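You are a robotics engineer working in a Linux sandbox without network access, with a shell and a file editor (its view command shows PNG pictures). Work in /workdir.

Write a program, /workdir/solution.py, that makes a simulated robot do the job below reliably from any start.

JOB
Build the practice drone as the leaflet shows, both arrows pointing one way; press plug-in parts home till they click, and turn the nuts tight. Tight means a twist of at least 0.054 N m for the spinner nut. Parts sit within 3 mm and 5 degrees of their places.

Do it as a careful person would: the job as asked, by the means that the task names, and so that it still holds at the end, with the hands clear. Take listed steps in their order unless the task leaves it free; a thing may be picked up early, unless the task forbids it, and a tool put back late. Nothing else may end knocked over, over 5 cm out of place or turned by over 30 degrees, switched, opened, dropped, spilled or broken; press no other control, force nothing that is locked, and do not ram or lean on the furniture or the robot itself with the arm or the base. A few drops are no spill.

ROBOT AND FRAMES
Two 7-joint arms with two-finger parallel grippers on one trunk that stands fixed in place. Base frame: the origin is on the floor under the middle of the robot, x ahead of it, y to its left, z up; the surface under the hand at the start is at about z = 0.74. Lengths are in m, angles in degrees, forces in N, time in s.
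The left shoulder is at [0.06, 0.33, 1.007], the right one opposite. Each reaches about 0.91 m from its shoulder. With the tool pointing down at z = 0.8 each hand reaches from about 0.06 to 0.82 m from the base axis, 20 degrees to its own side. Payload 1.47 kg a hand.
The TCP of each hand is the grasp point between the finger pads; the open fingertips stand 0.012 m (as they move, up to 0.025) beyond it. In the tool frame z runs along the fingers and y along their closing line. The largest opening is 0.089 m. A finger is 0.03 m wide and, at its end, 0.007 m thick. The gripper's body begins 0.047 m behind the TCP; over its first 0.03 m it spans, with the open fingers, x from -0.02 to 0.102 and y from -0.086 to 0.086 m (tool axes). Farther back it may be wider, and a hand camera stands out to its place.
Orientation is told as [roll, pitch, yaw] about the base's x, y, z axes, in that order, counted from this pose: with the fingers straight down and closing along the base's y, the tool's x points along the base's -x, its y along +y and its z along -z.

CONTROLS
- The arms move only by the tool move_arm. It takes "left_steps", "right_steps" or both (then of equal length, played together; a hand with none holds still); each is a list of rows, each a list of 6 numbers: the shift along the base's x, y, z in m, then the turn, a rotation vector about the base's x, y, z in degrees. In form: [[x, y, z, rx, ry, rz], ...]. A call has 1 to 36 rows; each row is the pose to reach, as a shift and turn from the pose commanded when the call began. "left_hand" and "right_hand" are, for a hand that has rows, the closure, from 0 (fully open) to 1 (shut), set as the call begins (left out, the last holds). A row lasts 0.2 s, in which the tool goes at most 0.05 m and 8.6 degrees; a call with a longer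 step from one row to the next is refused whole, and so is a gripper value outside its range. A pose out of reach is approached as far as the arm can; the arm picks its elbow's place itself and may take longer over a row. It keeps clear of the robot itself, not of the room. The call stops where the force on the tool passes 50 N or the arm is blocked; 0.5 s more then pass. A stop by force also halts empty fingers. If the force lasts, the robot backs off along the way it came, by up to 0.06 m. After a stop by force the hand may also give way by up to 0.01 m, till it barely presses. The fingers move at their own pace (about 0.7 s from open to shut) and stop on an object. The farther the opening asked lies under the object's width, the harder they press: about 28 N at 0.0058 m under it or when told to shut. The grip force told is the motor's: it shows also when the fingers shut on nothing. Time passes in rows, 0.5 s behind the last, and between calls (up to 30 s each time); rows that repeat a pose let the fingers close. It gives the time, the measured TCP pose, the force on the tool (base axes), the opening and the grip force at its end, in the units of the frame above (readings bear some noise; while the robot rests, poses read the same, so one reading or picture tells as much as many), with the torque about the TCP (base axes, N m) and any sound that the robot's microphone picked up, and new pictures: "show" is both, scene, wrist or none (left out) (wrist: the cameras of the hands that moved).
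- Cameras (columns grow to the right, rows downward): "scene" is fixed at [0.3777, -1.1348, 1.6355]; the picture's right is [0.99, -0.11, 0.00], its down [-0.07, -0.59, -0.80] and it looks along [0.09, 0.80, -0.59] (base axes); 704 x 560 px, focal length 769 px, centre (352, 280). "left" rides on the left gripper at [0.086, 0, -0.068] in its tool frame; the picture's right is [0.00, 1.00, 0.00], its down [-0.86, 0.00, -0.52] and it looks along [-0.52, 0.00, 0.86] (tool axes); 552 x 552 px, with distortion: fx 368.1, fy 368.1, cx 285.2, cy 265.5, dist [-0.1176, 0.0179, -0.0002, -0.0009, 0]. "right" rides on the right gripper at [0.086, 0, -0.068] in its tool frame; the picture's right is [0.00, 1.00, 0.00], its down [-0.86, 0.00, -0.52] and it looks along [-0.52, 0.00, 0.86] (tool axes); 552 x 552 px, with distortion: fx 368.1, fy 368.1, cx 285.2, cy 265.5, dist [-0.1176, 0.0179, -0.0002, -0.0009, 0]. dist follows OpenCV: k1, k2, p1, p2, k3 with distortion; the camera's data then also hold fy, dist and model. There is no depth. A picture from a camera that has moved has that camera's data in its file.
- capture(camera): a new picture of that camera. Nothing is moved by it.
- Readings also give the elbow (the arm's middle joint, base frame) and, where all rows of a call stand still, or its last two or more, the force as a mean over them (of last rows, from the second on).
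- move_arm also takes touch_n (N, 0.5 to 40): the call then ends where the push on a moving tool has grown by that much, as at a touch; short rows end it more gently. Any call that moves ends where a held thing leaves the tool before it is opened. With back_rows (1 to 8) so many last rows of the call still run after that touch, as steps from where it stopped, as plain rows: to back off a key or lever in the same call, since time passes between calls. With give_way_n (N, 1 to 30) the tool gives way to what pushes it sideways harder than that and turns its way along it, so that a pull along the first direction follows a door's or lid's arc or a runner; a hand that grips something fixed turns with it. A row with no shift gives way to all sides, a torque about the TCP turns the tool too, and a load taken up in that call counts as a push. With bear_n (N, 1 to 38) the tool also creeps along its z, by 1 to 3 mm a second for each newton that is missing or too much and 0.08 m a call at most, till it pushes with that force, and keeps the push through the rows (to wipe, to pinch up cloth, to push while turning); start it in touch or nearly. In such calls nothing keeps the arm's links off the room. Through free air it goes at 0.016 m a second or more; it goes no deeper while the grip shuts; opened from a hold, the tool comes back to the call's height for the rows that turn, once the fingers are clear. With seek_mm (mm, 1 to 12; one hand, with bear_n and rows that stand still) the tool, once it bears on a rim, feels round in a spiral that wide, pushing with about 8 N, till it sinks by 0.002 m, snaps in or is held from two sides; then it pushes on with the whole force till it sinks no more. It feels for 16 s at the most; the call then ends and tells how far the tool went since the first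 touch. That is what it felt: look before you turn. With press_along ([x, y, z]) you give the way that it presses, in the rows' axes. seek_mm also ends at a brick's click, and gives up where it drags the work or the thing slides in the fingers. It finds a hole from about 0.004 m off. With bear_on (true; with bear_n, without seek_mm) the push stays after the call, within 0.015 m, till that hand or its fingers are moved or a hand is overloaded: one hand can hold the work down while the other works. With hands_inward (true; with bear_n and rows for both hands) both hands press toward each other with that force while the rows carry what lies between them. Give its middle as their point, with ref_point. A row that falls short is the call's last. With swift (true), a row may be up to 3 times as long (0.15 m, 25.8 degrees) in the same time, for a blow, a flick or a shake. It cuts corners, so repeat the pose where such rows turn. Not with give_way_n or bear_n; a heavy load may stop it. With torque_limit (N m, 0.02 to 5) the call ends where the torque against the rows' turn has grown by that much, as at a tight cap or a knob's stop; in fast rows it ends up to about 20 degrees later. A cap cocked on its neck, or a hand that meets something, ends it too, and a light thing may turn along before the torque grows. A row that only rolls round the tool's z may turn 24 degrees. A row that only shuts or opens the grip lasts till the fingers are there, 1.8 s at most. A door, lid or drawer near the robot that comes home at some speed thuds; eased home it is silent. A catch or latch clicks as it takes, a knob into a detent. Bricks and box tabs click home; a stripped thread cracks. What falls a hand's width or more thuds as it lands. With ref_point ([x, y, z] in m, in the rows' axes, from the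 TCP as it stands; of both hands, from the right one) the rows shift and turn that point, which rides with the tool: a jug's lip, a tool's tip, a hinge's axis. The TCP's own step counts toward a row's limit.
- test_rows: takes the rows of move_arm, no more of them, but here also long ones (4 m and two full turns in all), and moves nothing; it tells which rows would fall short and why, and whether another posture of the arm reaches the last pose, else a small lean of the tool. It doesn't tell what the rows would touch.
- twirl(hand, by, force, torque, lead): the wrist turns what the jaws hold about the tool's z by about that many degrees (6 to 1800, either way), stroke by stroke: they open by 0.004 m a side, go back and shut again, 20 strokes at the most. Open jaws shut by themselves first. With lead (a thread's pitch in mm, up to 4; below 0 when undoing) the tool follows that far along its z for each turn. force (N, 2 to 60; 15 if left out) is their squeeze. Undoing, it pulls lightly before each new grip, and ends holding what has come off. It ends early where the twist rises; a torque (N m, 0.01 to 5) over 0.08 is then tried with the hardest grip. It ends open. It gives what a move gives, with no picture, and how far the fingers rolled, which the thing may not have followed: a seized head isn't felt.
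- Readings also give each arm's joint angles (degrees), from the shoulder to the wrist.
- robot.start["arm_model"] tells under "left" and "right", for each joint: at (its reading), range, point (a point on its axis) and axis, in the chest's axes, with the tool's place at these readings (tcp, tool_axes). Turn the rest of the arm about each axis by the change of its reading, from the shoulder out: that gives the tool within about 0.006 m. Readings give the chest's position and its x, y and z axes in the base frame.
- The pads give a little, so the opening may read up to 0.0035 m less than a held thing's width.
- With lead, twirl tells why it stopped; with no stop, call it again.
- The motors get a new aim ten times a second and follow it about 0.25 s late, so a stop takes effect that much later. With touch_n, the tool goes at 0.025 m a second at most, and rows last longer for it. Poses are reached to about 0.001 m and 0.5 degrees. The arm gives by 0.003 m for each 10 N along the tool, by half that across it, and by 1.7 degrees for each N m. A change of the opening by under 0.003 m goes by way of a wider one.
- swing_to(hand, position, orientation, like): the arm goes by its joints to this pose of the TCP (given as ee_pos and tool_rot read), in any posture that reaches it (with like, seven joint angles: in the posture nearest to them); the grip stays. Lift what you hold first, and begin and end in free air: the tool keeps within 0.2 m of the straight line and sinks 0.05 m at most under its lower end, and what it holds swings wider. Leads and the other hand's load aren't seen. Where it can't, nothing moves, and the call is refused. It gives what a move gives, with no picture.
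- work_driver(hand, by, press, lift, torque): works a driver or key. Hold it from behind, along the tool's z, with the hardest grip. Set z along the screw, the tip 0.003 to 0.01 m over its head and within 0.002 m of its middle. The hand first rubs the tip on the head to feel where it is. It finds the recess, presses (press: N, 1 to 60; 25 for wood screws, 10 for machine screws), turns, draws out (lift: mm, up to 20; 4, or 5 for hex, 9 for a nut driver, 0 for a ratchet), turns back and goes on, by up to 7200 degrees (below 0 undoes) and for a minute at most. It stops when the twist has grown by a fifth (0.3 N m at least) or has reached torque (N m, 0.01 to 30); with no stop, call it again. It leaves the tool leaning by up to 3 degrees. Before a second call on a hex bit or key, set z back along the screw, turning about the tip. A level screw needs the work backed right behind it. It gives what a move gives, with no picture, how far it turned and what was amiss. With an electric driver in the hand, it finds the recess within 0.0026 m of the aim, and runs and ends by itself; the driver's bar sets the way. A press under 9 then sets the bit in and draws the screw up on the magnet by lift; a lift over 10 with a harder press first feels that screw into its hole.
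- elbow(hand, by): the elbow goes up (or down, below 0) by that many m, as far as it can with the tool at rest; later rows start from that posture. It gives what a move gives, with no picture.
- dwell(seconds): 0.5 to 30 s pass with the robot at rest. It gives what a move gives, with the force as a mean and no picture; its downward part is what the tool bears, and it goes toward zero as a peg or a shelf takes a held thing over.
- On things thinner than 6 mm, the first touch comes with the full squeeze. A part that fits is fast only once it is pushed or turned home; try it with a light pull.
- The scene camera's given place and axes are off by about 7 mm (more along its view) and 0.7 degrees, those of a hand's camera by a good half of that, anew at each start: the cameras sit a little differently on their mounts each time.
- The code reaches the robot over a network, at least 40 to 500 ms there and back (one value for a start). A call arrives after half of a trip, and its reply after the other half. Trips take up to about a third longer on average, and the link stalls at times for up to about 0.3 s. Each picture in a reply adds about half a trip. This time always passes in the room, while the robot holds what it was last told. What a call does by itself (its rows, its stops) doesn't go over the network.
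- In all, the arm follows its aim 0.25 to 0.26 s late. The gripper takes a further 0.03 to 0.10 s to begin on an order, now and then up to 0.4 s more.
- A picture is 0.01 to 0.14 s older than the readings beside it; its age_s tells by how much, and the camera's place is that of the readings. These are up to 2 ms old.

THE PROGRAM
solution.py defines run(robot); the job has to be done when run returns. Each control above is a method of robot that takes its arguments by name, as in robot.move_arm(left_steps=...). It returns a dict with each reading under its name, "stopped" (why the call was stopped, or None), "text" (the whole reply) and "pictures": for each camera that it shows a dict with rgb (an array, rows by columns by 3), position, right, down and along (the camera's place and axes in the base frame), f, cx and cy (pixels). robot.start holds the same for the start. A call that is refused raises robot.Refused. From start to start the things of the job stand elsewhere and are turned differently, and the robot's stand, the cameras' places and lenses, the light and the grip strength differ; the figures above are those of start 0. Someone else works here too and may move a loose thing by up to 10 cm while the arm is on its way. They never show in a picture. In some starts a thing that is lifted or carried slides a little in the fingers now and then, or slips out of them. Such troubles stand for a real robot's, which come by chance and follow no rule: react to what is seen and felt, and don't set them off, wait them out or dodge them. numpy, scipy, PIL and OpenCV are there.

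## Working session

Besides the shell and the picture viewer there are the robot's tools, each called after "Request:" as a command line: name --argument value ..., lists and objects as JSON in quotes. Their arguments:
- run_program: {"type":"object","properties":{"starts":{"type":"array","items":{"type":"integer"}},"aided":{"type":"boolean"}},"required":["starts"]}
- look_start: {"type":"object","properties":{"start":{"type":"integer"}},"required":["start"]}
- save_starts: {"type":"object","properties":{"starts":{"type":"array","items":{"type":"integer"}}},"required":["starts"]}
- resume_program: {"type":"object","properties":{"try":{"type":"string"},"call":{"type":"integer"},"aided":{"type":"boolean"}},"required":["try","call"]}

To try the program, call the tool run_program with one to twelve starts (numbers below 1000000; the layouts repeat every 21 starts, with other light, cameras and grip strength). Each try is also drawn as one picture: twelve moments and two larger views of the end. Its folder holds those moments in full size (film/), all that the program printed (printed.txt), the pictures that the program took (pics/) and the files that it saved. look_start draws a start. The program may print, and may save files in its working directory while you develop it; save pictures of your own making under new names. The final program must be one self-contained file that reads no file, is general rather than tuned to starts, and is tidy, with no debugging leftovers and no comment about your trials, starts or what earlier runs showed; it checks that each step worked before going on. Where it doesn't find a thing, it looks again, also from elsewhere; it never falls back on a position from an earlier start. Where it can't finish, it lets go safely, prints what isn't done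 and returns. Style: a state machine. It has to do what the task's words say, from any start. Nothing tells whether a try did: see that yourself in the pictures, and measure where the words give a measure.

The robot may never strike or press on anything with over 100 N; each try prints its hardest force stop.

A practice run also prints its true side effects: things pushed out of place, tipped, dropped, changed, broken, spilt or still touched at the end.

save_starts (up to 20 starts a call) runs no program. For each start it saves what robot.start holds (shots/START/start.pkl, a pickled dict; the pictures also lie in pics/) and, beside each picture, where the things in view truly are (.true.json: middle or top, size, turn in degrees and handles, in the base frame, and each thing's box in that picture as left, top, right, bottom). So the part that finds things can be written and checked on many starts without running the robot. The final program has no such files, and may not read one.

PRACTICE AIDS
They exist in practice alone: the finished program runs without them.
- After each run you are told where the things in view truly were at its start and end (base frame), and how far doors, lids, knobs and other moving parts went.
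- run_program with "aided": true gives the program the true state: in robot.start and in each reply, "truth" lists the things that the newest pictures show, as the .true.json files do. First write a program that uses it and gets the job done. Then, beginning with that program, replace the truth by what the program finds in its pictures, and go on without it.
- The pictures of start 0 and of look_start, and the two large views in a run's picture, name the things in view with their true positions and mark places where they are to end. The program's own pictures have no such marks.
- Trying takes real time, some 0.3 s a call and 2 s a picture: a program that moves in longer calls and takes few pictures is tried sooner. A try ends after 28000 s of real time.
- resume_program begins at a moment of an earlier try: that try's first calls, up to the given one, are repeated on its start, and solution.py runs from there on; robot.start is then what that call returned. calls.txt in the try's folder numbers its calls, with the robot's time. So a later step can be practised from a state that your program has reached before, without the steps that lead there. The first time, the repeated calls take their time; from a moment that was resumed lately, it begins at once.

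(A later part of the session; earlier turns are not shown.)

Request:
run_program --starts '[55,56,60,61,62,68,69,73]'

```text
start 55: the program ran to its end; ended at 1936 s after 604 calls; force stops 0; side effects: none; picture: runs/028_start55/film.png
truly, at the start (base frame, m): practice drone frame middle [0.542, 0.01, 0.761], turned -147.0 degrees; black propeller middle [0.747, 0.423, 0.761], turned -24.0 degrees; orange propeller middle [0.704, 0.324, 0.761], turned -24.0 degrees; black propeller middle [0.725, 0.374, 0.761], turned -24.0 degrees; orange propeller middle [0.682, 0.275, 0.761], turned -24.0 degrees; red motor middle [0.54, 0.233, 0.763], turned -173.0 degrees; green motor middle [0.542, 0.312, 0.763], turned -124.0 degrees; blue motor middle [0.418, 0.375, 0.763], turned 18.0 degrees; yellow motor middle [0.535, 0.547, 0.763], turned 85.0 degrees; spinner nut middle [0.815, -0.195, 0.751], turned 99.0 degrees; spinner nut middle [0.706, -0.353, 0.751], turned -7.0 degrees; spinner nut middle [0.592, -0.46, 0.751], turned 141.0 degrees; spinner nut middle [0.526, -0.469, 0.751], turned -171.0 degrees; flight controller middle [0.774, -0.145, 0.749], turned -56.0 degrees; white canopy middle [0.606, -0.315, 0.753], turned 151.0 degrees; flight battery middle [0.706, -0.229, 0.752], turned -87.0 degrees
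truly, at the end (base frame, m): practice drone frame middle [0.527, 0.07, 0.761], turned -167.0 degrees; black propeller middle [0.4, 0.15, 0.805], turned 54.0 degrees; orange propeller middle [0.606, 0.197, 0.805], turned -72.0 degrees; black propeller middle [0.654, -0.01, 0.805], turned -90.0 degrees; orange propeller middle [0.447, -0.057, 0.805], turned -113.0 degrees; red motor middle [0.654, -0.01, 0.794], turned -166.0 degrees; green motor middle [0.447, -0.057, 0.794], turned -164.0 degrees; blue motor middle [0.4, 0.15, 0.794], turned 15.0 degrees; yellow motor middle [0.607, 0.197, 0.794], turned 76.0 degrees; spinner nut middle [0.607, 0.197, 0.821], turned -155.0 degrees; spinner nut middle [0.4, 0.15, 0.821], turned 51.0 degrees; spinner nut middle [0.654, -0.01, 0.821], turned -169.0 degrees; spinner nut middle [0.447, -0.057, 0.821], turned -114.0 degrees; white canopy middle [0.537, 0.024, 0.783], turned 13.0 degrees; flight battery middle [0.52, 0.099, 0.783], turned 12.0 degrees; antenna mast middle [0.508, 0.154, 0.802], turned 72.0 degrees
The drone is built.
done 16/16 sim 1936.2 real 1652

start 56: the program ran to its end; ended at 2132 s after 678 calls; force stops 1, the hardest at 50 N; side effects: none; picture: runs/028_start56/film.png
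truly, at the start (base frame, m): practice drone frame middle [0.49, 0.014, 0.761], turned 90.0 degrees; black propeller middle [0.608, 0.401, 0.761], turned 10.0 degrees; orange propeller middle [0.627, 0.295, 0.761], turned 10.0 degrees; black propeller middle [0.618, 0.348, 0.761], turned 10.0 degrees; orange propeller middle [0.637, 0.241, 0.761], turned 10.0 degrees; red motor middle [0.497, 0.338, 0.763], turned -172.0 degrees; green motor middle [0.429, 0.185, 0.763], turned -56.0 degrees; blue motor middle [0.525, 0.185, 0.763], turned -77.0 degrees; yellow motor middle [0.621, 0.49, 0.763], turned 11.0 degrees; spinner nut middle [0.414, -0.171, 0.751], turned -156.0 degrees; spinner nut middle [0.546, -0.479, 0.748], turned 120.0 degrees; spinner nut middle [0.681, -0.09, 0.751], turned 70.0 degrees; spinner nut middle [0.629, -0.416, 0.751], turned -20.0 degrees; flight controller middle [0.477, -0.151, 0.749], turned 136.0 degrees; white canopy middle [0.654, -0.297, 0.753], turned -177.0 degrees; flight battery middle [0.788, -0.304, 0.752], turned -118.0 degrees
truly, at the end (base frame, m): practice drone frame middle [0.491, 0.016, 0.761], turned 90.0 degrees; black propeller middle [0.597, 0.121, 0.805], turned -9.0 degrees; orange propeller middle [0.385, 0.123, 0.805], turned 32.0 degrees; black propeller middle [0.384, -0.089, 0.805], turned -44.0 degrees; orange propeller middle [0.595, -0.091, 0.805], turned 48.0 degrees; red motor middle [0.384, -0.089, 0.794], turned 151.0 degrees; green motor middle [0.385, 0.123, 0.794], turned -90.0 degrees; blue motor middle [0.597, 0.121, 0.794], turned -90.0 degrees; yellow motor middle [0.596, -0.091, 0.794], turned -28.0 degrees; spinner nut middle [0.597, 0.121, 0.821], turned -153.0 degrees; spinner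 nut middle [0.384, -0.089, 0.821], turned 5.0 degrees; spinner nut middle [0.385, 0.123, 0.821], turned 80.0 degrees; spinner nut middle [0.596, -0.091, 0.821], turned 26.0 degrees; white canopy middle [0.444, 0.016, 0.783], turned 90.0 degrees; flight battery middle [0.521, 0.016, 0.783], turned -90.0 degrees; antenna mast middle [0.577, 0.015, 0.802], turned -46.0 degrees
Trying again: the red motor has moved
Trying again: the red motor has moved
The drone is built.
done 16/16 sim 2131.6 real 1760

start 60: the program ran to its end; ended at 1967 s after 595 calls; force stops 1, the hardest at 50 N; side effects: none; picture: runs/028_start60/film.png
truly, at the start (base frame, m): practice drone frame middle [0.629, 0.135, 0.761], turned 89.0 degrees; black propeller middle [0.698, 0.467, 0.761], turned 22.0 degrees; orange propeller middle [0.738, 0.367, 0.761], turned 22.0 degrees; black propeller middle [0.718, 0.417, 0.761], turned 22.0 degrees; orange propeller middle [0.759, 0.317, 0.761], turned 22.0 degrees; red motor middle [0.504, 0.465, 0.763], turned -147.0 degrees; green motor middle [0.421, 0.549, 0.763], turned 38.0 degrees; blue motor middle [0.45, 0.163, 0.763], turned 152.0 degrees; yellow motor middle [0.509, 0.306, 0.763], turned 41.0 degrees; spinner nut middle [0.624, -0.342, 0.751], turned -30.0 degrees; spinner nut middle [0.436, -0.287, 0.759], turned -88.0 degrees; spinner nut middle [0.54, -0.116, 0.751], turned 148.0 degrees; spinner nut middle [0.509, -0.037, 0.751], turned 135.0 degrees; flight controller middle [0.523, -0.409, 0.749], turned -146.0 degrees; white canopy middle [0.693, -0.319, 0.753], turned 59.0 degrees; flight battery middle [0.406, -0.458, 0.752], turned 152.0 degrees
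truly, at the end (base frame, m): practice drone frame middle [0.549, 0.091, 0.761], turned 79.0 degrees; black propeller middle [0.673, 0.175, 0.805], turned -61.0 degrees; orange propeller middle [0.465, 0.215, 0.805], turned 33.0 degrees; black propeller middle [0.425, 0.008, 0.805], turned -57.0 degrees; orange propeller middle [0.633, -0.033, 0.805], turned 15.0 degrees; red motor middle [0.425, 0.007, 0.794], turned 142.0 degrees; green motor middle [0.465, 0.216, 0.794], turned 20.0 degrees; blue motor middle [0.673, 0.175, 0.794], turned 80.0 degrees; yellow motor middle [0.633, -0.033, 0.794], turned 20.0 degrees; spinner nut middle [0.633, -0.033, 0.821], turned 5.0 degrees; spinner nut middle [0.425, 0.007, 0.821], turned -50.0 degrees; spinner nut middle [0.465, 0.216, 0.821], turned 169.0 degrees; spinner nut middle [0.673, 0.175, 0.821], turned 170.0 degrees; white canopy middle [0.503, 0.1, 0.783], turned 79.0 degrees; flight battery middle [0.578, 0.086, 0.783], turned 79.0 degrees; antenna mast middle [0.633, 0.075, 0.802], turned -177.0 degrees
The drone is built.
done 16/16 sim 1966.6 real 1703

start 61: the program ran to its end; ended at 2063 s after 619 calls; force stops 0; side effects: none; picture: runs/028_start61/film.png
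truly, at the start (base frame, m): practice drone frame middle [0.534, -0.073, 0.761], turned -43.0 degrees; black propeller middle [0.582, 0.328, 0.761], turned -9.0 degrees; orange propeller middle [0.566, 0.222, 0.761], turned -9.0 degrees; black propeller middle [0.574, 0.275, 0.761], turned -9.0 degrees; orange propeller middle [0.557, 0.168, 0.761], turned -9.0 degrees; green motor middle [0.643, 0.466, 0.763], turned 117.0 degrees; blue motor middle [0.377, 0.139, 0.763], turned -159.0 degrees; yellow motor middle [0.761, 0.103, 0.763], turned -3.0 degrees; spinner nut middle [0.461, -0.54, 0.751], turned -161.0 degrees; spinner nut middle [0.35, -0.345, 0.751], turned 92.0 degrees; spinner nut middle [0.506, -0.384, 0.759], turned -60.0 degrees; spinner nut middle [0.437, -0.388, 0.759], turned -162.0 degrees; flight controller middle [0.433, -0.338, 0.757], turned 32.0 degrees; white canopy middle [0.537, -0.587, 0.753], turned -110.0 degrees; flight battery middle [0.696, -0.333, 0.752], turned 159.0 degrees; antenna mast middle [0.611, -0.366, 0.77], turned 174.0 degrees
truly, at the end (base frame, m): practice drone frame middle [0.534, -0.079, 0.761], turned -43.0 degrees; black propeller middle [0.53, 0.071, 0.805], turned -39.0 degrees; orange propeller middle [0.684, -0.074, 0.805], turned 66.0 degrees; black propeller middle [0.539, -0.229, 0.805], turned -139.0 degrees; orange propeller middle [0.384, -0.084, 0.805], turned -77.0 degrees; red motor middle [0.529, 0.071, 0.794], turned -161.0 degrees; green motor middle [0.684, -0.074, 0.794], turned 78.0 degrees; blue motor middle [0.539, -0.229, 0.794], turned -161.0 degrees; yellow motor middle [0.384, -0.084, 0.794], turned -43.0 degrees; spinner nut middle [0.539, -0.229, 0.821], turned -113.0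 degrees; spinner nut middle [0.529, 0.071, 0.821], turned 142.0 degrees; spinner nut middle [0.684, -0.074, 0.821], turned -39.0 degrees; spinner nut middle [0.384, -0.084, 0.821], turned -55.0 degrees; white canopy middle [0.566, -0.045, 0.783], turned -43.0 degrees; flight battery middle [0.514, -0.101, 0.783], turned 136.0 degrees; antenna mast middle [0.475, -0.142, 0.802], turned -154.0 degrees
Trying again: the blue motor is not where it was
The drone is built.
done 16/16 sim 2063.2 real 1718

start 62: the program ran to its end; ended at 2233 s after 771 calls; force stops 0; side effects: none; picture: runs/028_start62/film.png
truly, at the start (base frame, m): practice drone frame middle [0.653, 0.105, 0.761], turned -175.0 degrees; black propeller middle [0.779, 0.453, 0.761], turned -25.0 degrees; orange propeller middle [0.733, 0.355, 0.761], turned -25.0 degrees; black propeller middle [0.756, 0.404, 0.761], turned -25.0 degrees; orange propeller middle [0.711, 0.306, 0.761], turned -25.0 degrees; red motor middle [0.566, 0.607, 0.763], turned 124.0 degrees; green motor middle [0.399, 0.523, 0.763], turned 177.0 degrees; blue motor middle [0.458, 0.245, 0.763], turned -63.0 degrees; yellow motor middle [0.562, 0.338, 0.763], turned -3.0 degrees; spinner nut middle [0.454, 0.002, 0.751], turned 171.0 degrees; spinner nut middle [0.478, 0.093, 0.751], turned -17.0 degrees; spinner nut middle [0.656, -0.054, 0.751], turned 43.0 degrees; spinner nut middle [0.491, -0.042, 0.751], turned 35.0 degrees; flight controller middle [0.711, -0.064, 0.749], turned 171.0 degrees; white canopy middle [0.8, -0.238, 0.753], turned -125.0 degrees; flight battery middle [0.662, -0.152, 0.752], turned 79.0 degrees
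truly, at the end (base frame, m): practice drone frame middle [0.55, 0.149, 0.761], turned -156.0 degrees; black propeller middle [0.411, 0.202, 0.805], turned 22.0 degrees; orange propeller middle [0.604, 0.289, 0.805], turned -27.0 degrees; black propeller middle [0.69, 0.095, 0.805], turned 52.0 degrees; orange propeller middle [0.497, 0.009, 0.805], turned -52.0 degrees; red motor middle [0.69, 0.095, 0.794], turned 85.0 degrees; green motor middle [0.497, 0.009, 0.794], turned 85.0 degrees; blue motor middle [0.41, 0.202, 0.794], turned -33.0 degrees; yellow motor middle [0.604, 0.289, 0.794], turned 25.0 degrees; spinner nut middle [0.69, 0.095, 0.821], turned -180.0 degrees; spinner nut middle [0.604, 0.289, 0.821], turned 114.0 degrees; spinner nut middle [0.41, 0.202, 0.821], turned 71.0 degrees; spinner nut middle [0.497, 0.009, 0.821], turned 16.0 degrees; white canopy middle [0.569, 0.106, 0.783], turned 24.0 degrees; flight battery middle [0.538, 0.176, 0.782], turned 24.0 degrees; antenna mast middle [0.515, 0.227, 0.802], turned 64.0 degrees
Trying again: the spinner nut has moved
The drone is built.
done 16/16 sim 2233.0 real 1867

start 68: the program ran to its end; ended at 1859 s after 585 calls; force stops 0; side effects: none; picture: runs/028_start68/film.png
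truly, at the start (base frame, m): practice drone frame middle [0.6, 0.149, 0.761], turned -171.0 degrees; black propeller middle [0.627, 0.497, 0.761], turned 2.0 degrees; orange propeller middle [0.631, 0.389, 0.761], turned 2.0 degrees; black propeller middle [0.629, 0.443, 0.761], turned 2.0 degrees; orange propeller middle [0.633, 0.336, 0.761], turned 2.0 degrees; red motor middle [0.532, 0.569, 0.763], turned -11.0 degrees; green motor middle [0.545, 0.631, 0.763], turned -123.0 degrees; blue motor middle [0.413, 0.176, 0.763], turned -8.0 degrees; yellow motor middle [0.508, 0.446, 0.763], turned 180.0 degrees; spinner nut middle [0.652, -0.286, 0.751], turned 110.0 degrees; spinner nut middle [0.416, -0.019, 0.751], turned -16.0 degrees; spinner nut middle [0.423, -0.36, 0.751], turned -21.0 degrees; spinner nut middle [0.478, -0.193, 0.759], turned 163.0 degrees; flight controller middle [0.393, 0.055, 0.749], turned -103.0 degrees; white canopy middle [0.659, -0.121, 0.753], turned 135.0 degrees; flight battery middle [0.603, -0.352, 0.752], turned -123.0 degrees
truly, at the end (base frame, m): practice drone frame middle [0.509, 0.133, 0.761], turned 179.0 degrees; black propeller middle [0.405, 0.241, 0.805], turned 75.0 degrees; orange propeller middle [0.617, 0.236, 0.805], turned -49.0 degrees; black propeller middle [0.612, 0.024, 0.805], turned -109.0 degrees; orange propeller middle [0.4, 0.03, 0.805], turned -30.0 degrees; red motor middle [0.612, 0.024, 0.794], turned -61.0 degrees; green motor middle [0.4, 0.029, 0.794], turned 179.0 degrees; blue motor middle [0.405, 0.241, 0.794], turned 0.0 degrees; yellow motor middle [0.617, 0.236, 0.794], turned 180.0 degrees; spinner nut middle [0.4, 0.029, 0.821], turned 13.0 degrees; spinner nut middle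 [0.405, 0.241, 0.821], turned 46.0 degrees; spinner nut middle [0.612, 0.024, 0.821], turned 9.0 degrees; spinner nut middle [0.617, 0.236, 0.821], turned -118.0 degrees; white canopy middle [0.508, 0.086, 0.783], turned 179.0 degrees; flight battery middle [0.509, 0.163, 0.782], turned 179.0 degrees; antenna mast middle [0.511, 0.219, 0.802], turned -65.0 degrees
The drone is built.
done 16/16 sim 1859.2 real 1670

start 69: the program ran to its end; ended at 1351 s after 626 calls; force stops 0; side effects: none; picture: runs/028_start69/film.png
truly, at the start (base frame, m): practice drone frame middle [0.526, -0.034, 0.761], turned -6.0 degrees; black propeller middle [0.568, 0.39, 0.761], turned 7.0 degrees; orange propeller middle [0.58, 0.282, 0.761], turned 7.0 degrees; black propeller middle [0.574, 0.336, 0.761], turned 7.0 degrees; orange propeller middle [0.587, 0.229, 0.761], turned 7.0 degrees; red motor middle [0.38, 0.254, 0.763], turned -7.0 degrees; green motor middle [0.398, 0.142, 0.763], turned 28.0 degrees; blue motor middle [0.436, 0.451, 0.763], turned 174.0 degrees; yellow motor middle [0.662, 0.131, 0.763], turned 4.0 degrees; spinner nut middle [0.63, -0.431, 0.751], turned -53.0 degrees; spinner nut middle [0.584, -0.217, 0.751], turned -119.0 degrees; spinner nut middle [0.787, -0.37, 0.751], turned 111.0 degrees; spinner nut middle [0.432, -0.195, 0.751], turned -118.0 degrees; flight controller middle [0.368, -0.301, 0.749], turned 106.0 degrees; white canopy middle [0.599, -0.561, 0.753], turned 14.0 degrees; flight battery middle [0.701, -0.111, 0.752], turned 2.0 degrees
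truly, at the end (base frame, m): practice drone frame middle [0.526, -0.034, 0.761], turned -6.0 degrees; black propeller middle [0.431, 0.083, 0.805], turned -96.0 degrees; orange propeller middle [0.58, 0.282, 0.761], turned 7.0 degrees; black propeller middle [0.707, 0.504, 0.745], turned 6.0 degrees; orange propeller middle [0.587, 0.229, 0.761], turned 7.0 degrees; red motor middle [0.432, 0.082, 0.794], turned -6.0 degrees; blue motor middle [0.62, -0.151, 0.794], turned 174.0 degrees; yellow motor middle [0.409, -0.129, 0.794], turned -68.0 degrees; spinner nut middle [0.63, -0.431, 0.751], turned -53.0 degrees; spinner nut middle [0.579, -0.357, 0.751], turned -150.0 degrees; spinner nut middle [0.787, -0.37, 0.751], turned 111.0 degrees; spinner nut middle [0.579, -0.29, 0.751], turned -147.0 degrees; white canopy middle [0.531, 0.012, 0.783], turned 174.0 degrees; antenna mast middle [0.517, -0.12, 0.802], turned -170.0 degrees; small parts holder middle [0.455, -0.385, 0.75], turned -90.0 degrees; motor holder middle [0.425, 0.285, 0.748], turned -90.0 degrees
Stopped: the black propeller can't be brought to its place. Not done: black propeller on the blue arm, orange propeller on the green arm, orange propeller on the yellow arm, spinner nut on the red arm, spinner nut on the green arm, spinner nut on the blue arm, spinner nut on the yellow arm.
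done 9/16 sim 1350.8 real 1096

start 73: the program ran to its end; ended at 2631 s after 862 calls; force stops 0; side effects: none; picture: runs/028_start73/film.png
truly, at the start (base frame, m): practice drone frame middle [0.584, 0.188, 0.761], turned 76.0 degrees; black propeller middle [0.651, 0.547, 0.761], turned -16.0 degrees; orange propeller middle [0.622, 0.443, 0.761], turned -16.0 degrees; black propeller middle [0.637, 0.495, 0.761], turned -16.0 degrees; orange propeller middle [0.607, 0.391, 0.761], turned -16.0 degrees; red motor middle [0.352, 0.49, 0.754], turned -87.0 degrees; green motor middle [0.385, 0.633, 0.763], turned 114.0 degrees; blue motor middle [0.498, 0.651, 0.763], turned 67.0 degrees; yellow motor middle [0.384, 0.549, 0.771], turned -161.0 degrees; spinner nut middle [0.573, -0.275, 0.751], turned -12.0 degrees; spinner nut middle [0.361, -0.17, 0.751], turned 153.0 degrees; spinner nut middle [0.64, -0.084, 0.751], turned -91.0 degrees; spinner nut middle [0.605, -0.147, 0.751], turned -131.0 degrees; flight controller middle [0.499, -0.023, 0.749], turned 72.0 degrees; white canopy middle [0.578, -0.055, 0.753], turned 96.0 degrees; flight battery middle [0.716, -0.006, 0.752], turned 99.0 degrees
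truly, at the end (base frame, m): practice drone frame middle [0.587, 0.191, 0.761], turned 76.0 degrees; black propeller middle [0.715, 0.269, 0.805], turned -18.0 degrees; orange propeller middle [0.509, 0.32, 0.805], turned 86.0 degrees; black propeller middle [0.459, 0.114, 0.805], turned -68.0 degrees; orange propeller middle [0.437, -0.1, 0.753], turned -117.0 degrees; red motor middle [0.459, 0.114, 0.794], turned 78.0 degrees; green motor middle [0.509, 0.32, 0.794], turned 79.0 degrees; blue motor middle [0.715, 0.269, 0.794], turned 77.0 degrees; yellow motor middle [0.523, -0.036, 0.754], turned 98.0 degrees; spinner nut middle [0.559, -0.006, 0.748], turned 96.0 degrees; spinner nut middle [0.459, 0.114, 0.821], turned -154.0 degrees; spinner nut middle [0.509, 0.32, 0.821], turned -58.0 degrees; spinner nut middle [0.715, 0.269, 0.821], turned -80.0 degrees; flight battery middle [0.616, 0.184, 0.783], turned 76.0 degrees; antenna mast middle [0.671, 0.171, 0.802], turned 130.0 degrees; motor holder middle [0.415, 0.482, 0.748], turned -85.0 degrees
Trying again: it found no way there; nothing moved
Trying again: it found no way there; nothing moved
Trying again: it found no way there; nothing moved
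Trying again: the yellow motor has slipped out
Trying again: the nut has left its shaft
Trying again: the nut has left its shaft
Trying again: the spot is not free
Stopped: there is no place to put the spinner nut down. Not done: spinner nut on the yellow arm.
done 15/16 sim 2630.4 real 2176
```

```bash
cd /workdir; grep -n "plan \|^## \|find black" runs/028_start69/trace.txt | tail -62 | head -34 | cut -c1-200; cat src/50_plan.py | sed -n 1,135p
```

```text
304:## Fitted: red motor on the red arm
308:     plan fit direct=True left cost 6 lean 0 w28 from [399.1 141.6   0. ] y27.8 t0.0 to [642.7  58.4  31. ] y53.7 t0.0 0.9s
316:     plan fit direct=True left cost 6 lean 0 w28 from [398.9 141.5   0. ] y27.9 t0.0 to [643.1  58.4  31. ] y53.7 t0.0 1.0s
362:## Fitted: green motor on the green arm
366:     plan aside direct=False right cost 3 lean 0 w16 from [ 432.2 -194.6    0. ] y0.0 t0.0 to [ 578. -290.    0.] y-30.0 t0.0 2.8s
378:     plan aside direct=False right cost 3 lean 0 w16 from [ 432.2 -194.5    0. ] y0.0 t0.0 to [ 578. -290.    0.] y-30.0 t0.0 2.5s
418:     plan aside direct=False right cost 4 lean 0 w16 from [ 583.8 -217.4    0. ] y-0.0 t0.0 to [ 578. -356.    0.] y-30.0 t0.0 1.4s
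428:     plan aside direct=False right cost 4 lean 0 w16 from [ 583.6 -217.3    0. ] y0.1 t0.0 to [ 578. -356.    0.] y-29.9 t0.0 1.3s
469:     plan fit direct=True left cost 15 lean 10 w28 from [436.6 451.2   0. ] y-6.4 t0.0 to [ 620.4 -151.2   31. ] y-6.1 t0.0 1.6s
478:     plan fit direct=True left cost 15 lean 10 w28 from [436.4 451.2   0. ] y53.5 t0.0 to [ 620.4 -151.2   31. ] y53.9 t0.0 1.2s
523:## Fitted: blue motor on the blue arm
527:     plan fit direct=True left cost 6 lean 0 w28 from [662.1 130.6   0. ] y4.0 t0.0 to [ 409.4 -128.6   31. ] y-66.2 t0.0 0.8s
535:     plan fit direct=True left cost 6 lean 0 w28 from [662.2 130.9   0. ] y4.0 t0.0 to [ 409.2 -128.6   31. ] y-66.1 t0.0 0.9s
580:## Fitted: yellow motor on the yellow arm
584:     plan fit direct=True right cost 8 lean 0 w38 from [ 443.1 -337.9    8. ] y-0.9 t0.0 to [ 517.1 -120.2   31. ] y23.9 t0.0 2.9s
594:     plan fit direct=True right cost 8 lean 0 w38 from [ 443.  -337.7    8. ] y-0.3 t0.0 to [ 517.1 -120.2   31. ] y23.9 t0.0 2.3s
638:## Fitted: antenna mast
642:     plan fit direct=True left cost 19 lean 0 w16 from [568.5 389.1  16. ] y6.4 t0.0 to [431.8  82.6  60.5] y-96.2 t0.0 0.1s
651:     find black propeller: ['0.85 [568.3 389.1  16. ] y6.3 t0.0']
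652:     plan fit direct=True left cost 19 lean 0 w16 from [568.3 389.1  16. ] y6.3 t0.0 to [431.8  82.6  60.5] y-96.2 t0.0 0.1s
699:## Fitted: black propeller on the red arm
703:     plan fit direct=False left cost 17 lean 0 w16 from [574.6 335.6  16. ] y6.5 t0.0 to [708. 502.   0.] y6.5 t0.0 1.5s
710:     find black propeller: ['0.85 [574.6 335.5  16. ] y6.5 t0.0']
711:     plan fit direct=False left cost 17 lean 0 w16 from [574.6 335.5  16. ] y6.5 t0.0 to [708. 502.   0.] y6.5 t0.0 1.5s
751:     plan fit direct=False left cost 4 lean 0 w16 from [708. 502.   0.] y6.5 t0.0 to [708. 502.   0.] y6.5 t0.0 1.6s
757:     find black propeller: ['0.84 [708.  502.2   0. ] y6.6 t0.0']
758:     plan fit direct=False left cost 4 lean 0 w16 from [708.  502.2   0. ] y6.6 t0.0 to [708. 502.   0.] y6.6 t0.0 1.5s
796:     plan fit direct=False left cost 4 lean 0 w16 from [708. 502.   0.] y6.6 t0.0 to [708. 502.   0.] y6.6 t0.0 1.5s
802:     find black propeller: ['0.85 [708.3 502.1   0. ] y6.4 t0.0']
803:     plan fit direct=False left cost 4 lean 0 w16 from [708.3 502.1   0. ] y6.4 t0.0 to [708. 502.   0.] y6.4 t0.0 1.5s
841:     plan fit direct=False left cost 4 lean 0 w16 from [708. 502.   0.] y6.4 t0.0 to [708. 502.   0.] y6.4 t0.0 1.5s
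847:     find black propeller: ['0.83 [708.5 502.1   0. ] y6.0 t0.0']
848:     plan fit direct=False left cost 4 lean 0 w16 from [708.5 502.1   0. ] y6.0 t0.0 to [708. 502.   0.] y6.0 t0.0 1.5s
886:     plan fit direct=False left cost 4 lean 0 w16 from [708. 502.   0.] y6.0 t0.0 to [708. 502.   0.] y6.0 t0.0 1.5s
# ---------------------------------------------------------------- planning

SLACK = 12 * MM  # how much wider than a part the fingers open
UPRIGHT_REACH = 0.685  # from a shoulder, with the fingers straight down
CLEAR = 50 * MM  # how far the hand rises from a part that it has let go

Grip = namedtuple("Grip", "cost lean width pose")  # pose: the tool in the part's frame
Plan = namedtuple("Plan", "cost arm grip goal")


@functools.lru_cache(maxsize=None)
def grips(kind):
    """Ways to hold the part across its axis, the firmest first; lean is the angle of the fingers to that axis."""
    if kind.period in (0, 60):
        widths = dict.fromkeys(range(0, 360, 15), kind.widths[0])
    else:
        widths = {90 * i + half: width for i, width in enumerate(kind.widths) for half in (0, 180)}
    leans = (0, 10, 20, 25, 30, 37, 45, 53) + (() if kind in ROTORS.values() else (60, 75, 90, 105, 127, 135, 143, 180))
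    leans = {side * lean for side in (-1, 1) for lean in leans}
    found = []
    for heading, lean, bite, slide in itertools.product(widths, sorted(leans), (1, 0.5, 0), (0, -6, 6, -10, 10)):
        width = widths[heading]
        pose = tool_pose(Z * kind.band.mean(), heading, lean) @ shift([slide * MM, 0, bite * np.ptp(kind.band) / 2 - fingertip(width)])
        found.append(Grip(0.5 * abs(lean) + 8 * (1 - bite) + 0.5 * abs(slide) + 200 * width, abs(lean), width, pose))
    return sorted(found, key=lambda grip: grip.cost)


def awkwardness(arm, tools, width, room, floor):
    """The cost of each pose of the tool at a part whose lowest point is at floor; infinite if it can't be taken."""
    tools = np.reshape(tools, (-1, 4, 4))
    cost = np.full(len(tools), np.inf)
    tips = gripper_points(round(width / MM))[0]
    fine = spread(tools, tips)[..., 2].min(axis=1) > floor + 0.9 * MM
    for opening in width + SLACK, width:
        fine[fine] = room.intrusion(tools[fine], opening) < 0
    cost[fine] = arm.strain(raised(tools[fine], CLEAR)) + 40 * room.crowding(tools[fine], width + SLACK)
    return cost


def holds_on(arm, part, room, most_lean):
    """The grips that this arm can take on the part where it is, the best first."""
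    if room.overhangs(part):
        return []
    options = [grip for grip in grips(part.kind) if grip.lean <= most_lean]
    tools = part.pose @ np.array([grip.pose for grip in options])
    slant = np.degrees(np.arcsin(np.minimum(abs(tools[:, 2, 1]), 1)))
    widths, costs = np.array([grip.width for grip in options]), np.full(len(options), np.inf)
    for width in part.kind.widths:
        chosen = (widths == width) & (slant < 25) & (tools[:, 2, 2] < -0.45)
        costs[chosen] = awkwardness(arm, tools[chosen], width, room, part.kind.bottom(part.pose)) + 2 * slant[chosen]
    holds = [grip._replace(cost=grip.cost + cost) for grip, cost in zip(options, costs) if cost < np.inf]
    return sorted(holds, key=lambda grip: grip.cost)


def handy(arms, part, room):
    """Whether the part is easy to pick up."""
    return any(grip.cost < 25 for arm in arms for grip in holds_on(arm, part, room, 30))


def plan_move(kind, holds, goals, room):
    """The best arm, grip and goal, from each arm's holds; None if there is none."""
    best, goals = Plan(np.inf, None, None, None), np.array(goals)
    floors = np.array([max(kind.bottom(goal) - 4 * MM * (goal[2, 3] < TABLE + 0.02), TABLE) for goal in goals])
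    for arm, options in holds.items():
        for width in {grip.width for grip in options}:
            fitting = [grip for grip in options if grip.width == width]
            size = max(4, 200 // len(goals))
            for first in range(0, len(fitting), size):
                batch = fitting[first:first + size]
                if batch[0].cost >= best.cost:
                    break
                tools = np.array([goals @ grip.pose for grip in batch])
                costs = awkwardness(arm, tools, width, room, np.tile(floors, len(batch))).reshape(len(batch), -1)
                costs += np.array([[grip.cost] for grip in batch])
                if costs.min() < best.cost:
                    i, j = np.unravel_index(costs.argmin(), costs.shape)
                    best = Plan(costs[i, j], arm, batch[i], goals[j])
    return best if best.arm else None


def seats(kind, seat):
    """The seat, in each of the turns in which the part fits it."""
    return [seat @ turn(Z * yaw) for yaw in range(0, 360, kind.period or 15)]


def plan_fitting(arms, part, seat, room):
    """A way to bring the part to its seat in one go. A nut has to be held along its axis to be turned."""
    most_lean = 0 if part.kind in THREADED else 75 if part.kind is MAST else 30
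    if tilt(part.pose) > 30 and part.kind is not MAST:
        return None
    return plan_move(part.kind, {arm: holds_on(arm, part, room, most_lean) for arm in arms}, seats(part.kind, seat), room)


def free_spots(part, space, givers, takers):
    """Bare spots for the part that a giver and a taker reach, the roomy and near ones first."""
    radius = length(part.kind.points[:, :2]).max()
    give, take = (np.min([abs(arm.distance(CHART) - 0.47) for arm in arms], axis=0) for arms in (givers, takers))
    merit = np.minimum(space - radius, 0.05) - 0.08 * length(CHART - place(part.pose)) - 0.05 * np.maximum(give, take)
    merit[(space < min(radius, 0.03) + 0.015) | (give > 0.28) | (take > UPRIGHT_REACH - 0.48)] = -np.inf
    while merit.max() > -np.inf:
        spot = CHART[np.unravel_index(merit.argmax(), merit.shape)]
        merit[length(CHART - spot) < 0.06] = -np.inf
        yield spot


def stances(part, space, spot, remaining, gap):
    """The part over the spot, in all turns that there is space for, raised toward upright till that much tilt remains."""
    up, slope = part.pose[:3, 2], tilt(part.pose)
    if 135 < slope != remaining:
        attitudes = [turn(Y * remaining) @ turn(Z * roll) for roll in range(0, 360, 90)]
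    else:
        attitudes = [turn(unit(np.cross(up, Z)) * (slope - remaining)) @ moved_to(part.pose, 0)]
    poses = [part.kind.set_on(shift(spot) @ turn(Z * yaw) @ attitude @ shift(-part.kind.middle), TABLE + gap)
             for yaw in range(0, 360, 30) for attitude in attitudes]
    return [pose for pose in poses if under(space, apply(pose, part.kind.points)).min() > 0.012]


def plan_relay(part, holds, takers, room, space, useful):
    """A way to stand the part on a free spot, in a pose that is useful; else to leave it handier than it is."""
    givers = [arm for arm in holds if holds[arm]]
    spots = list(itertools.islice(free_spots(part, space, givers, takers), 14)) if givers else []
    slope, second_best = tilt(part.pose), None
    ways = [(0, 0)] if slope < 30 else [(0, 0), (0, 4 * MM), (15, 2 * MM), (slope, 0)] if slope < 135 else [(90, 0), (90, 3 * MM), (slope, 0)]
    for (remaining, gap), spot in itertools.product(ways, spots):
        goals = stances(part, space, spot, remaining, gap)
        if remaining == slope > 30:
            nearest = min(givers, key=lambda arm: arm.distance(spot))
            goals.sort(key=lambda goal: goal[:3, 2] @ (spot - nearest.shoulder))
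            del goals[2:]
        plan = goals and plan_move(part.kind, holds, goals, room)
        if plan and (slope > 30 or useful(Part(part.kind, plan.goal))):
            return plan
        second_best = second_best or plan
    return second_best or None
```

View /workdir/runs/028_start69/film.png

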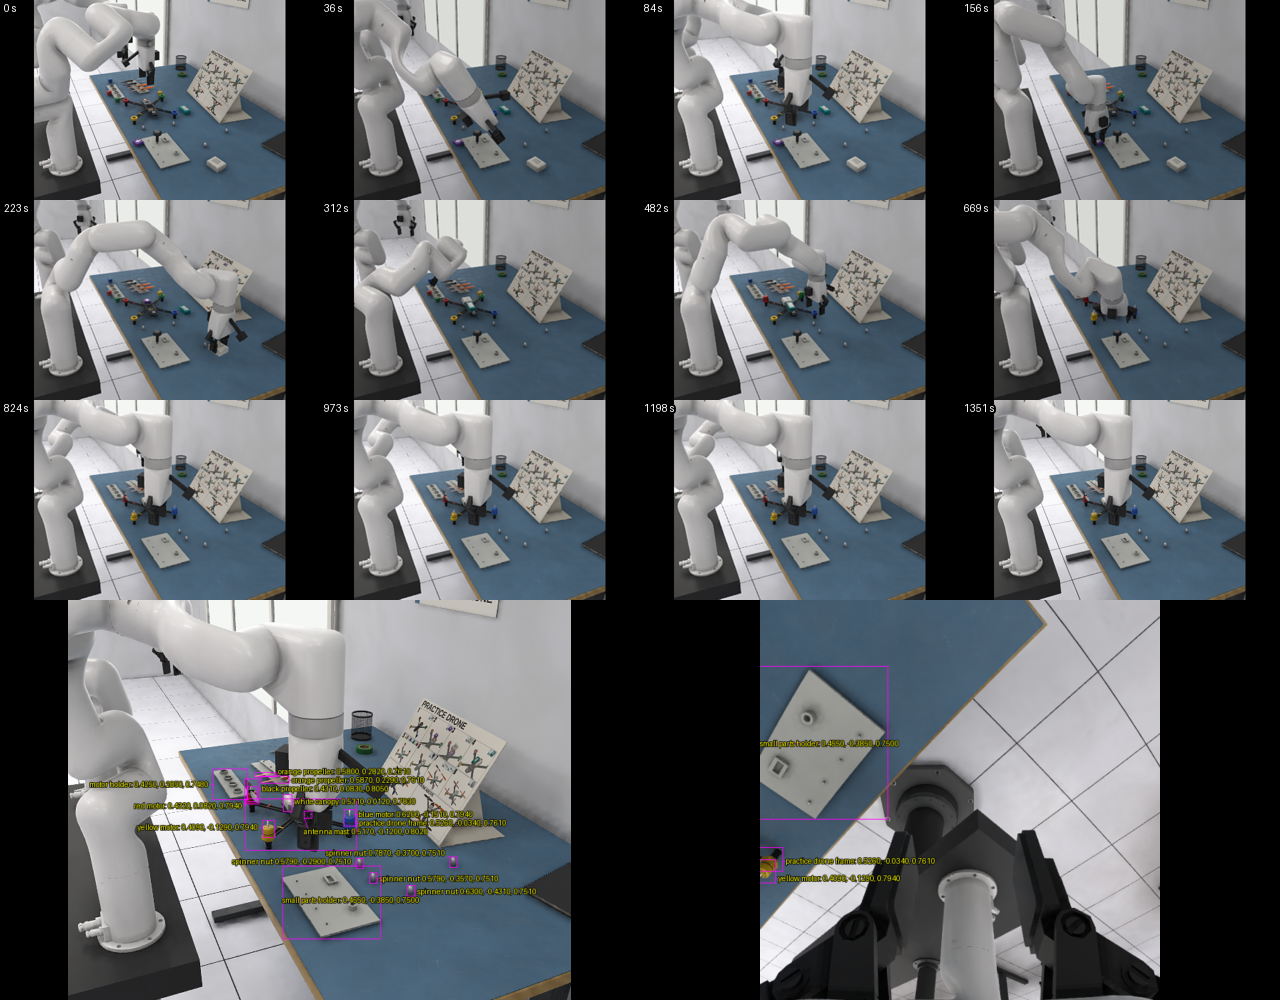

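```bash
cd /workdir; sed -n 135,190p src/50_plan.py; for r in 023_start27 027_start48; do grep "plan \|^## " runs/$r/trace.txt | grep -A4 "Fitted: black propeller on the red" | cut -c1-150; done; grep -n "plan \|^## " runs/028_start73/trace.txt | cut -c1-150 | awk '!/Fitted/ {k=$2 $3 $4 $5 $13; if(k!=p || /##/) print; p=k}' | tail -42
```

```text
def frame_grips():
    """The tool holding the frame by its battery tray or by one of its arms."""
    handles = [(np.array([0, y, 31.5]), 90, 41.8) for y in (-12, -45)]
    handles += [(apply(turn(Z * angle), [0, out, 19]), angle + 90, 16.4) for angle in ARM_ANGLES.values() for out in (72, 113)]
    return [Grip(0.2 * length(point) + abs(lean), abs(lean), width * MM,
                 tool_pose(point * MM, heading + half, lean) @ shift(-Z * fingertip(width * MM)))
            for point, heading, width in handles for half in (0, 180) for lean in (0, -15, 15)]


SOCKET_POINTS = np.array(list(SOCKETS.values())) * MM


def overreach(arms, frames):
    """For each pose of the frame, arm and socket: how far the socket is beyond that arm's reach."""
    return np.stack([arm.distance(spread(frames, SOCKET_POINTS)) for arm in arms], axis=1) - UPRIGHT_REACH


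def plan_slide(arms, drone, ground, loose, covered):
    """Where to slide the drone so that all sockets are in reach and the covered points lie free, and what is in the way."""
    frame = drone[0].pose
    steps = np.array([(x, y, 0, 0, 0, yaw) for x in np.arange(-0.24, 0.1, 0.015) for y in np.arange(-0.15, 0.16, 0.015)
                      for yaw in range(-40, 41, 10)])
    beyond = overreach(arms, [nudged(frame, step) for step in steps])
    fine = beyond.min(axis=1).max(axis=1) < -8 * MM
    steps, beyond = steps[fine], beyond[fine]
    paths = np.array([[nudged(frame, step * share) for share in np.linspace(0.1, 1, 10)] for step in steps])
    costs = (beyond > 0).sum(axis=(1, 2)) + 20 * np.maximum(beyond - 0.08, 0).sum(axis=(1, 2))
    costs += 10 * length(steps[:, :3]) + abs(steps[:, 5]) / 30
    space = Room(ground, []).clearance()
    least = np.minimum(under(space, apply(frame, SOCKET_POINTS)) - CELL, 0.025)
    costs[(under(space, spread(paths, SOCKET_POINTS)) < least).reshape(len(steps), -1).any(axis=1)] = np.inf
    shape = distance_to(relief(drone))
    backs = frame @ np.linalg.inv(paths)
    if covered:  # what lies there may be dragged along, which must not be over the table's edge
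        freed = under(shape, spread(backs[:, -1], np.array(covered)))
        inland = under(distance_to(~ground.top), spread(np.linalg.inv(backs[:, -1]), np.array(covered)))
        costs += 400 * (np.maximum(0.05 - freed, 0) + np.maximum(0.08 - inland, 0)).mean(axis=1)
    blocking = []
    for part in loose:
        points = apply(part.pose, part.kind.points)
        points = points[ConvexHull(points[:, :2]).vertices]
        gaps = under(shape, spread(backs, points)).reshape(len(steps), -1).min(axis=1)
        blocking.append(gaps < min(under(shape, points).min() - CELL, 0.015))
        costs += blocking[-1] * (12 if part.kind is MAST or covered else 3)
    if costs.min(initial=np.inf) == np.inf:
        raise Setback("there is no room to slide the frame")
    return paths[costs.argmin(), -1], [part for part, blocks in zip(loose, blocking) if blocks[costs.argmin()]]


def aimed_at(target, distance, heading, lean):
    """The pose of the tool in which its camera looks at the target from that distance."""
    pose = tool_pose(np.zeros(3), heading, lean)
    return moved_to(pose, target - apply(pose @ MOUNT, Z * distance))

## Fitted: black propeller on the red arm
     plan fit direct=True left cost 28 lean 10 w16 from [574.2 336.2  16. ] y6.6 t0.0 to [ 613.7 -145.5   60.5] y-7.0 t0.0 0.1s
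     plan fit direct=True left cost 28 lean 10 w16 from [574.5 335.9  16. ] y6.5 t0.0 to [ 613.7 -145.5   60.5] y-7.0 t0.0 0.1s
## Fitted: black propeller on the blue arm
     plan fit direct=True left cost 18 lean 0 w16 from [580.3 282.6  16. ] y6.7 t0.0 to [639.6  65.3  60.5] y-7.1 t0.0 0.1s
## Fitted: black propeller on the red arm
     plan fit direct=True left cost 28 lean 10 w16 from [574.2 335.7  16. ] y6.6 t0.0 to [ 620.3 -149.6   60.5] y-6.2 t0.0 0.1s
     plan fit direct=True left cost 28 lean 10 w16 from [574.1 335.7  16. ] y6.7 t0.0 to [ 620.3 -149.6   60.5] y-6.2 t0.0 0.1s
## Fitted: black propeller on the blue arm
     plan fit direct=True left cost 18 lean 0 w16 from [580.4 282.2  16. ] y6.7 t0.0 to [643.6  61.1  60.5] y-81.2 t0.0 0.1s
476:     plan fit direct=True left cost 6 lean 0 w28 from [385.1 634.1   0. ] y54.2 t0.0 to [504.3 318.3  31. ] y15.8 t0.0 1.2s
525:     plan fit direct=True left cost 7 lean 0 w28 from [497.3 651.1   0. ] y6.7 t0.0 to [710.2 266.1  31. ] y15.9 t0.0 1.6s
533:     plan fit direct=True left cost 7 lean 0 w28 from [497.5 651.4   0. ] y6.7 t0.0 to [710.2 266.1  31. ] y15.9 t0.0 1.0s
582:     plan fit direct=True left cost 11 lean 0 w28 from [383.8 549.7   8. ] y19.6 t0.0 to [658.5  60.1  31. ] y-44.1 t0.0 1.6s
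590:     plan fit direct=True left cost 11 lean 0 w28 from [383.8 549.6   8. ] y19.3 t0.0 to [658.5  60.1  31. ] y-44.1 t0.0 1.2s
604:## Trying again: the yellow motor has slipped out
644:     plan fit direct=True left cost 6 lean 0 w28 from [400. 658.   0.] y19.0 t0.0 to [658.2  60.5  31. ] y-44.2 t0.0 1.1s
653:     plan fit direct=True left cost 6 lean 0 w28 from [398.5 655.7   0. ] y15.7 t0.0 to [658.2  60.5  31. ] y-44.2 t0.0 1.1s
714:     plan fit direct=True left cost 8 lean 0 w38 from [381.5 117.9   0. ] y-0.9 t0.0 to [664.2 168.3  31. ] y15.7 t0.0 2.9s
722:     plan fit direct=True left cost 8 lean 0 w38 from [382.5 117.8   0. ] y-0.6 t0.0 to [664.6 168.5  31. ] y15.8 t0.0 2.4s
772:     plan fit direct=True left cost 19 lean 0 w16 from [636.7 495.7  16. ] y164.1 t0.0 to [452.  112.3  60.5] y120.7 t0.0 0.1s
782:     plan fit direct=True left cost 20 lean 0 w16 from [636.1 495.9  16. ] y164.2 t0.0 to [452.  112.3  60.5] y120.7 t0.0 0.1s
843:     plan fit direct=True left cost 19 lean 0 w16 from [651.4 547.7  16. ] y164.1 t0.0 to [709.8 266.3  60.5] y150.8 t0.0 0.1s
853:     plan fit direct=True left cost 19 lean 0 w16 from [650.8 548.   16. ] y164.2 t0.0 to [709.8 266.3  60.5] y150.8 t0.0 0.1s
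904:     plan fit direct=True left cost 18 lean 0 w16 from [621.3 444.2  16. ] y164.2 t0.0 to [508.1 320.6  60.5] y-178.9 t0.0 0.1s
911:     plan fit direct=True left cost 18 lean 0 w16 from [621.6 444.   16. ] y164.1 t0.0 to [508.1 320.6  60.5] y-178.9 t0.0 0.1s
960:     plan fit direct=True left cost 20 lean 0 w16 from [606.6 392.2  16. ] y164.2 t0.0 to [664.2  64.1  60.5] y-178.8 t0.0 0.1s
968:     plan fit direct=True left cost 20 lean 0 w16 from [606.8 392.1  16. ] y164.2 t0.0 to [663.3  64.   60.5] y-178.9 t0.0 0.1s
1019:     plan fit direct=True right cost 4 lean 0 w16 from [ 360.1 -169.8    0. ] y-0.0 t0.0 to [457.4 114.6  69.5] y46.1 t0.0 0.2s
1093:     plan fit direct=True left cost 9 lean 0 w16 from [639.4 -83.4   0. ] y0.0 t0.0 to [508.2 320.   69.5] y31.4 t0.0 0.3s
1104:     plan fit direct=True left cost 9 lean 0 w16 from [639.4 -83.    0. ] y0.0 t0.0 to [508.2 320.   69.5] y31.4 t0.0 0.3s
1170:     plan fit direct=False right cost 3 lean 0 w16 from [ 604.4 -147.     0. ] y0.0 t0.0 to [ 578. -102.    0.] y0.0 t0.0 2.0s
1181:     plan fit direct=False right cost 3 lean 0 w16 from [ 604.9 -147.     0. ] y-0.1 t0.0 to [ 578. -102.    0.] y-0.1 t0.0 2.1s
1222:     plan fit direct=True left cost 3 lean 0 w16 from [ 578. -102.    0.] y-0.1 t0.0 to [712.7 270.4  69.5] y46.6 t0.0 0.2s
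1233:     plan fit direct=True left cost 3 lean 0 w16 from [ 578.4 -102.1    0. ] y0.0 t0.0 to [712.7 270.4  69.5] y46.6 t0.0 0.2s
1302:     plan fit direct=False right cost 3 lean 0 w16 from [ 571.9 -275.5    0. ] y0.0 t0.0 to [ 578. -102.    0.] y30.0 t0.0 3.0s
1313:     plan fit direct=False right cost 3 lean 0 w16 from [ 572.3 -275.4    0. ] y0.1 t0.0 to [ 578. -102.    0.] y30.1 t0.0 2.9s
1354:     plan fit direct=True left cost 3 lean 0 w16 from [ 578. -102.    0.] y30.1 t0.0 to [664.4  63.5  69.5] y46.2 t0.0 0.2s
1365:     plan fit direct=True left cost 3 lean 0 w16 from [578.4 -99.1   0. ] y-0.0 t0.0 to [664.4  63.5  69.5] y16.2 t0.0 0.2s
1405:## Trying again: the nut has left its shaft
1431:     plan fit direct=False left cost 48 lean 60 w16 from [753.4 -64.1   7.9] y-149.7 t90.0 to [613.8 -62.3   7.9] y-59.7 t90.0 0.4s
1441:     plan fit direct=False left cost 49 lean 60 w16 from [754.2 -64.6   7.9] y-151.7 t90.0 to [614.  -62.6   7.9] y-61.7 t90.0 0.4s
1481:     plan fit direct=False left cost 46 lean 30 w16 from [614.  -62.6   7.9] y-61.7 t90.0 to [598.5 -68.5   4. ] y148.3 t15.0 0.9s
1491:     plan fit direct=False left cost 45 lean 30 w16 from [613.5 -58.3   7.9] y-55.5 t90.0 to [592.7 -64.7   4. ] y154.5 t15.0 0.9s
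1532:     plan fit direct=True left cost 10 lean 0 w16 from [592.7 -64.7   2. ] y154.5 t15.0 to [664.5  63.8  69.5] y-88.7 t0.0 0.1s
1542:     plan fit direct=True left cost 4 lean 0 w16 from [592.3 -66.1   0. ] y0.2 t0.0 to [664.5  63.8  69.5] y31.3 t0.0 0.2s
1582:## Trying again: the nut has left its shaft
1608:     plan fit direct=False left cost 50 lean 75 w16 from [638.5  -7.8   7.9] y-167.6 t90.0 to [551.1  -5.6   7.9] y-77.6 t90.0 1.1s
1618:     plan fit direct=False left cost 50 lean 75 w16 from [639.1  -8.1   7.9] y-168.0 t90.0 to [551.1  -5.6   7.9] y-78.0 t90.0 1.2s
1654:## Trying again: the spot is not free
1658:## Stopped: there is no place to put the spinner nut down. Not done: spinner nut on the yellow arm.
1664:## done 15/16 sim 2630.4 real 2176
```

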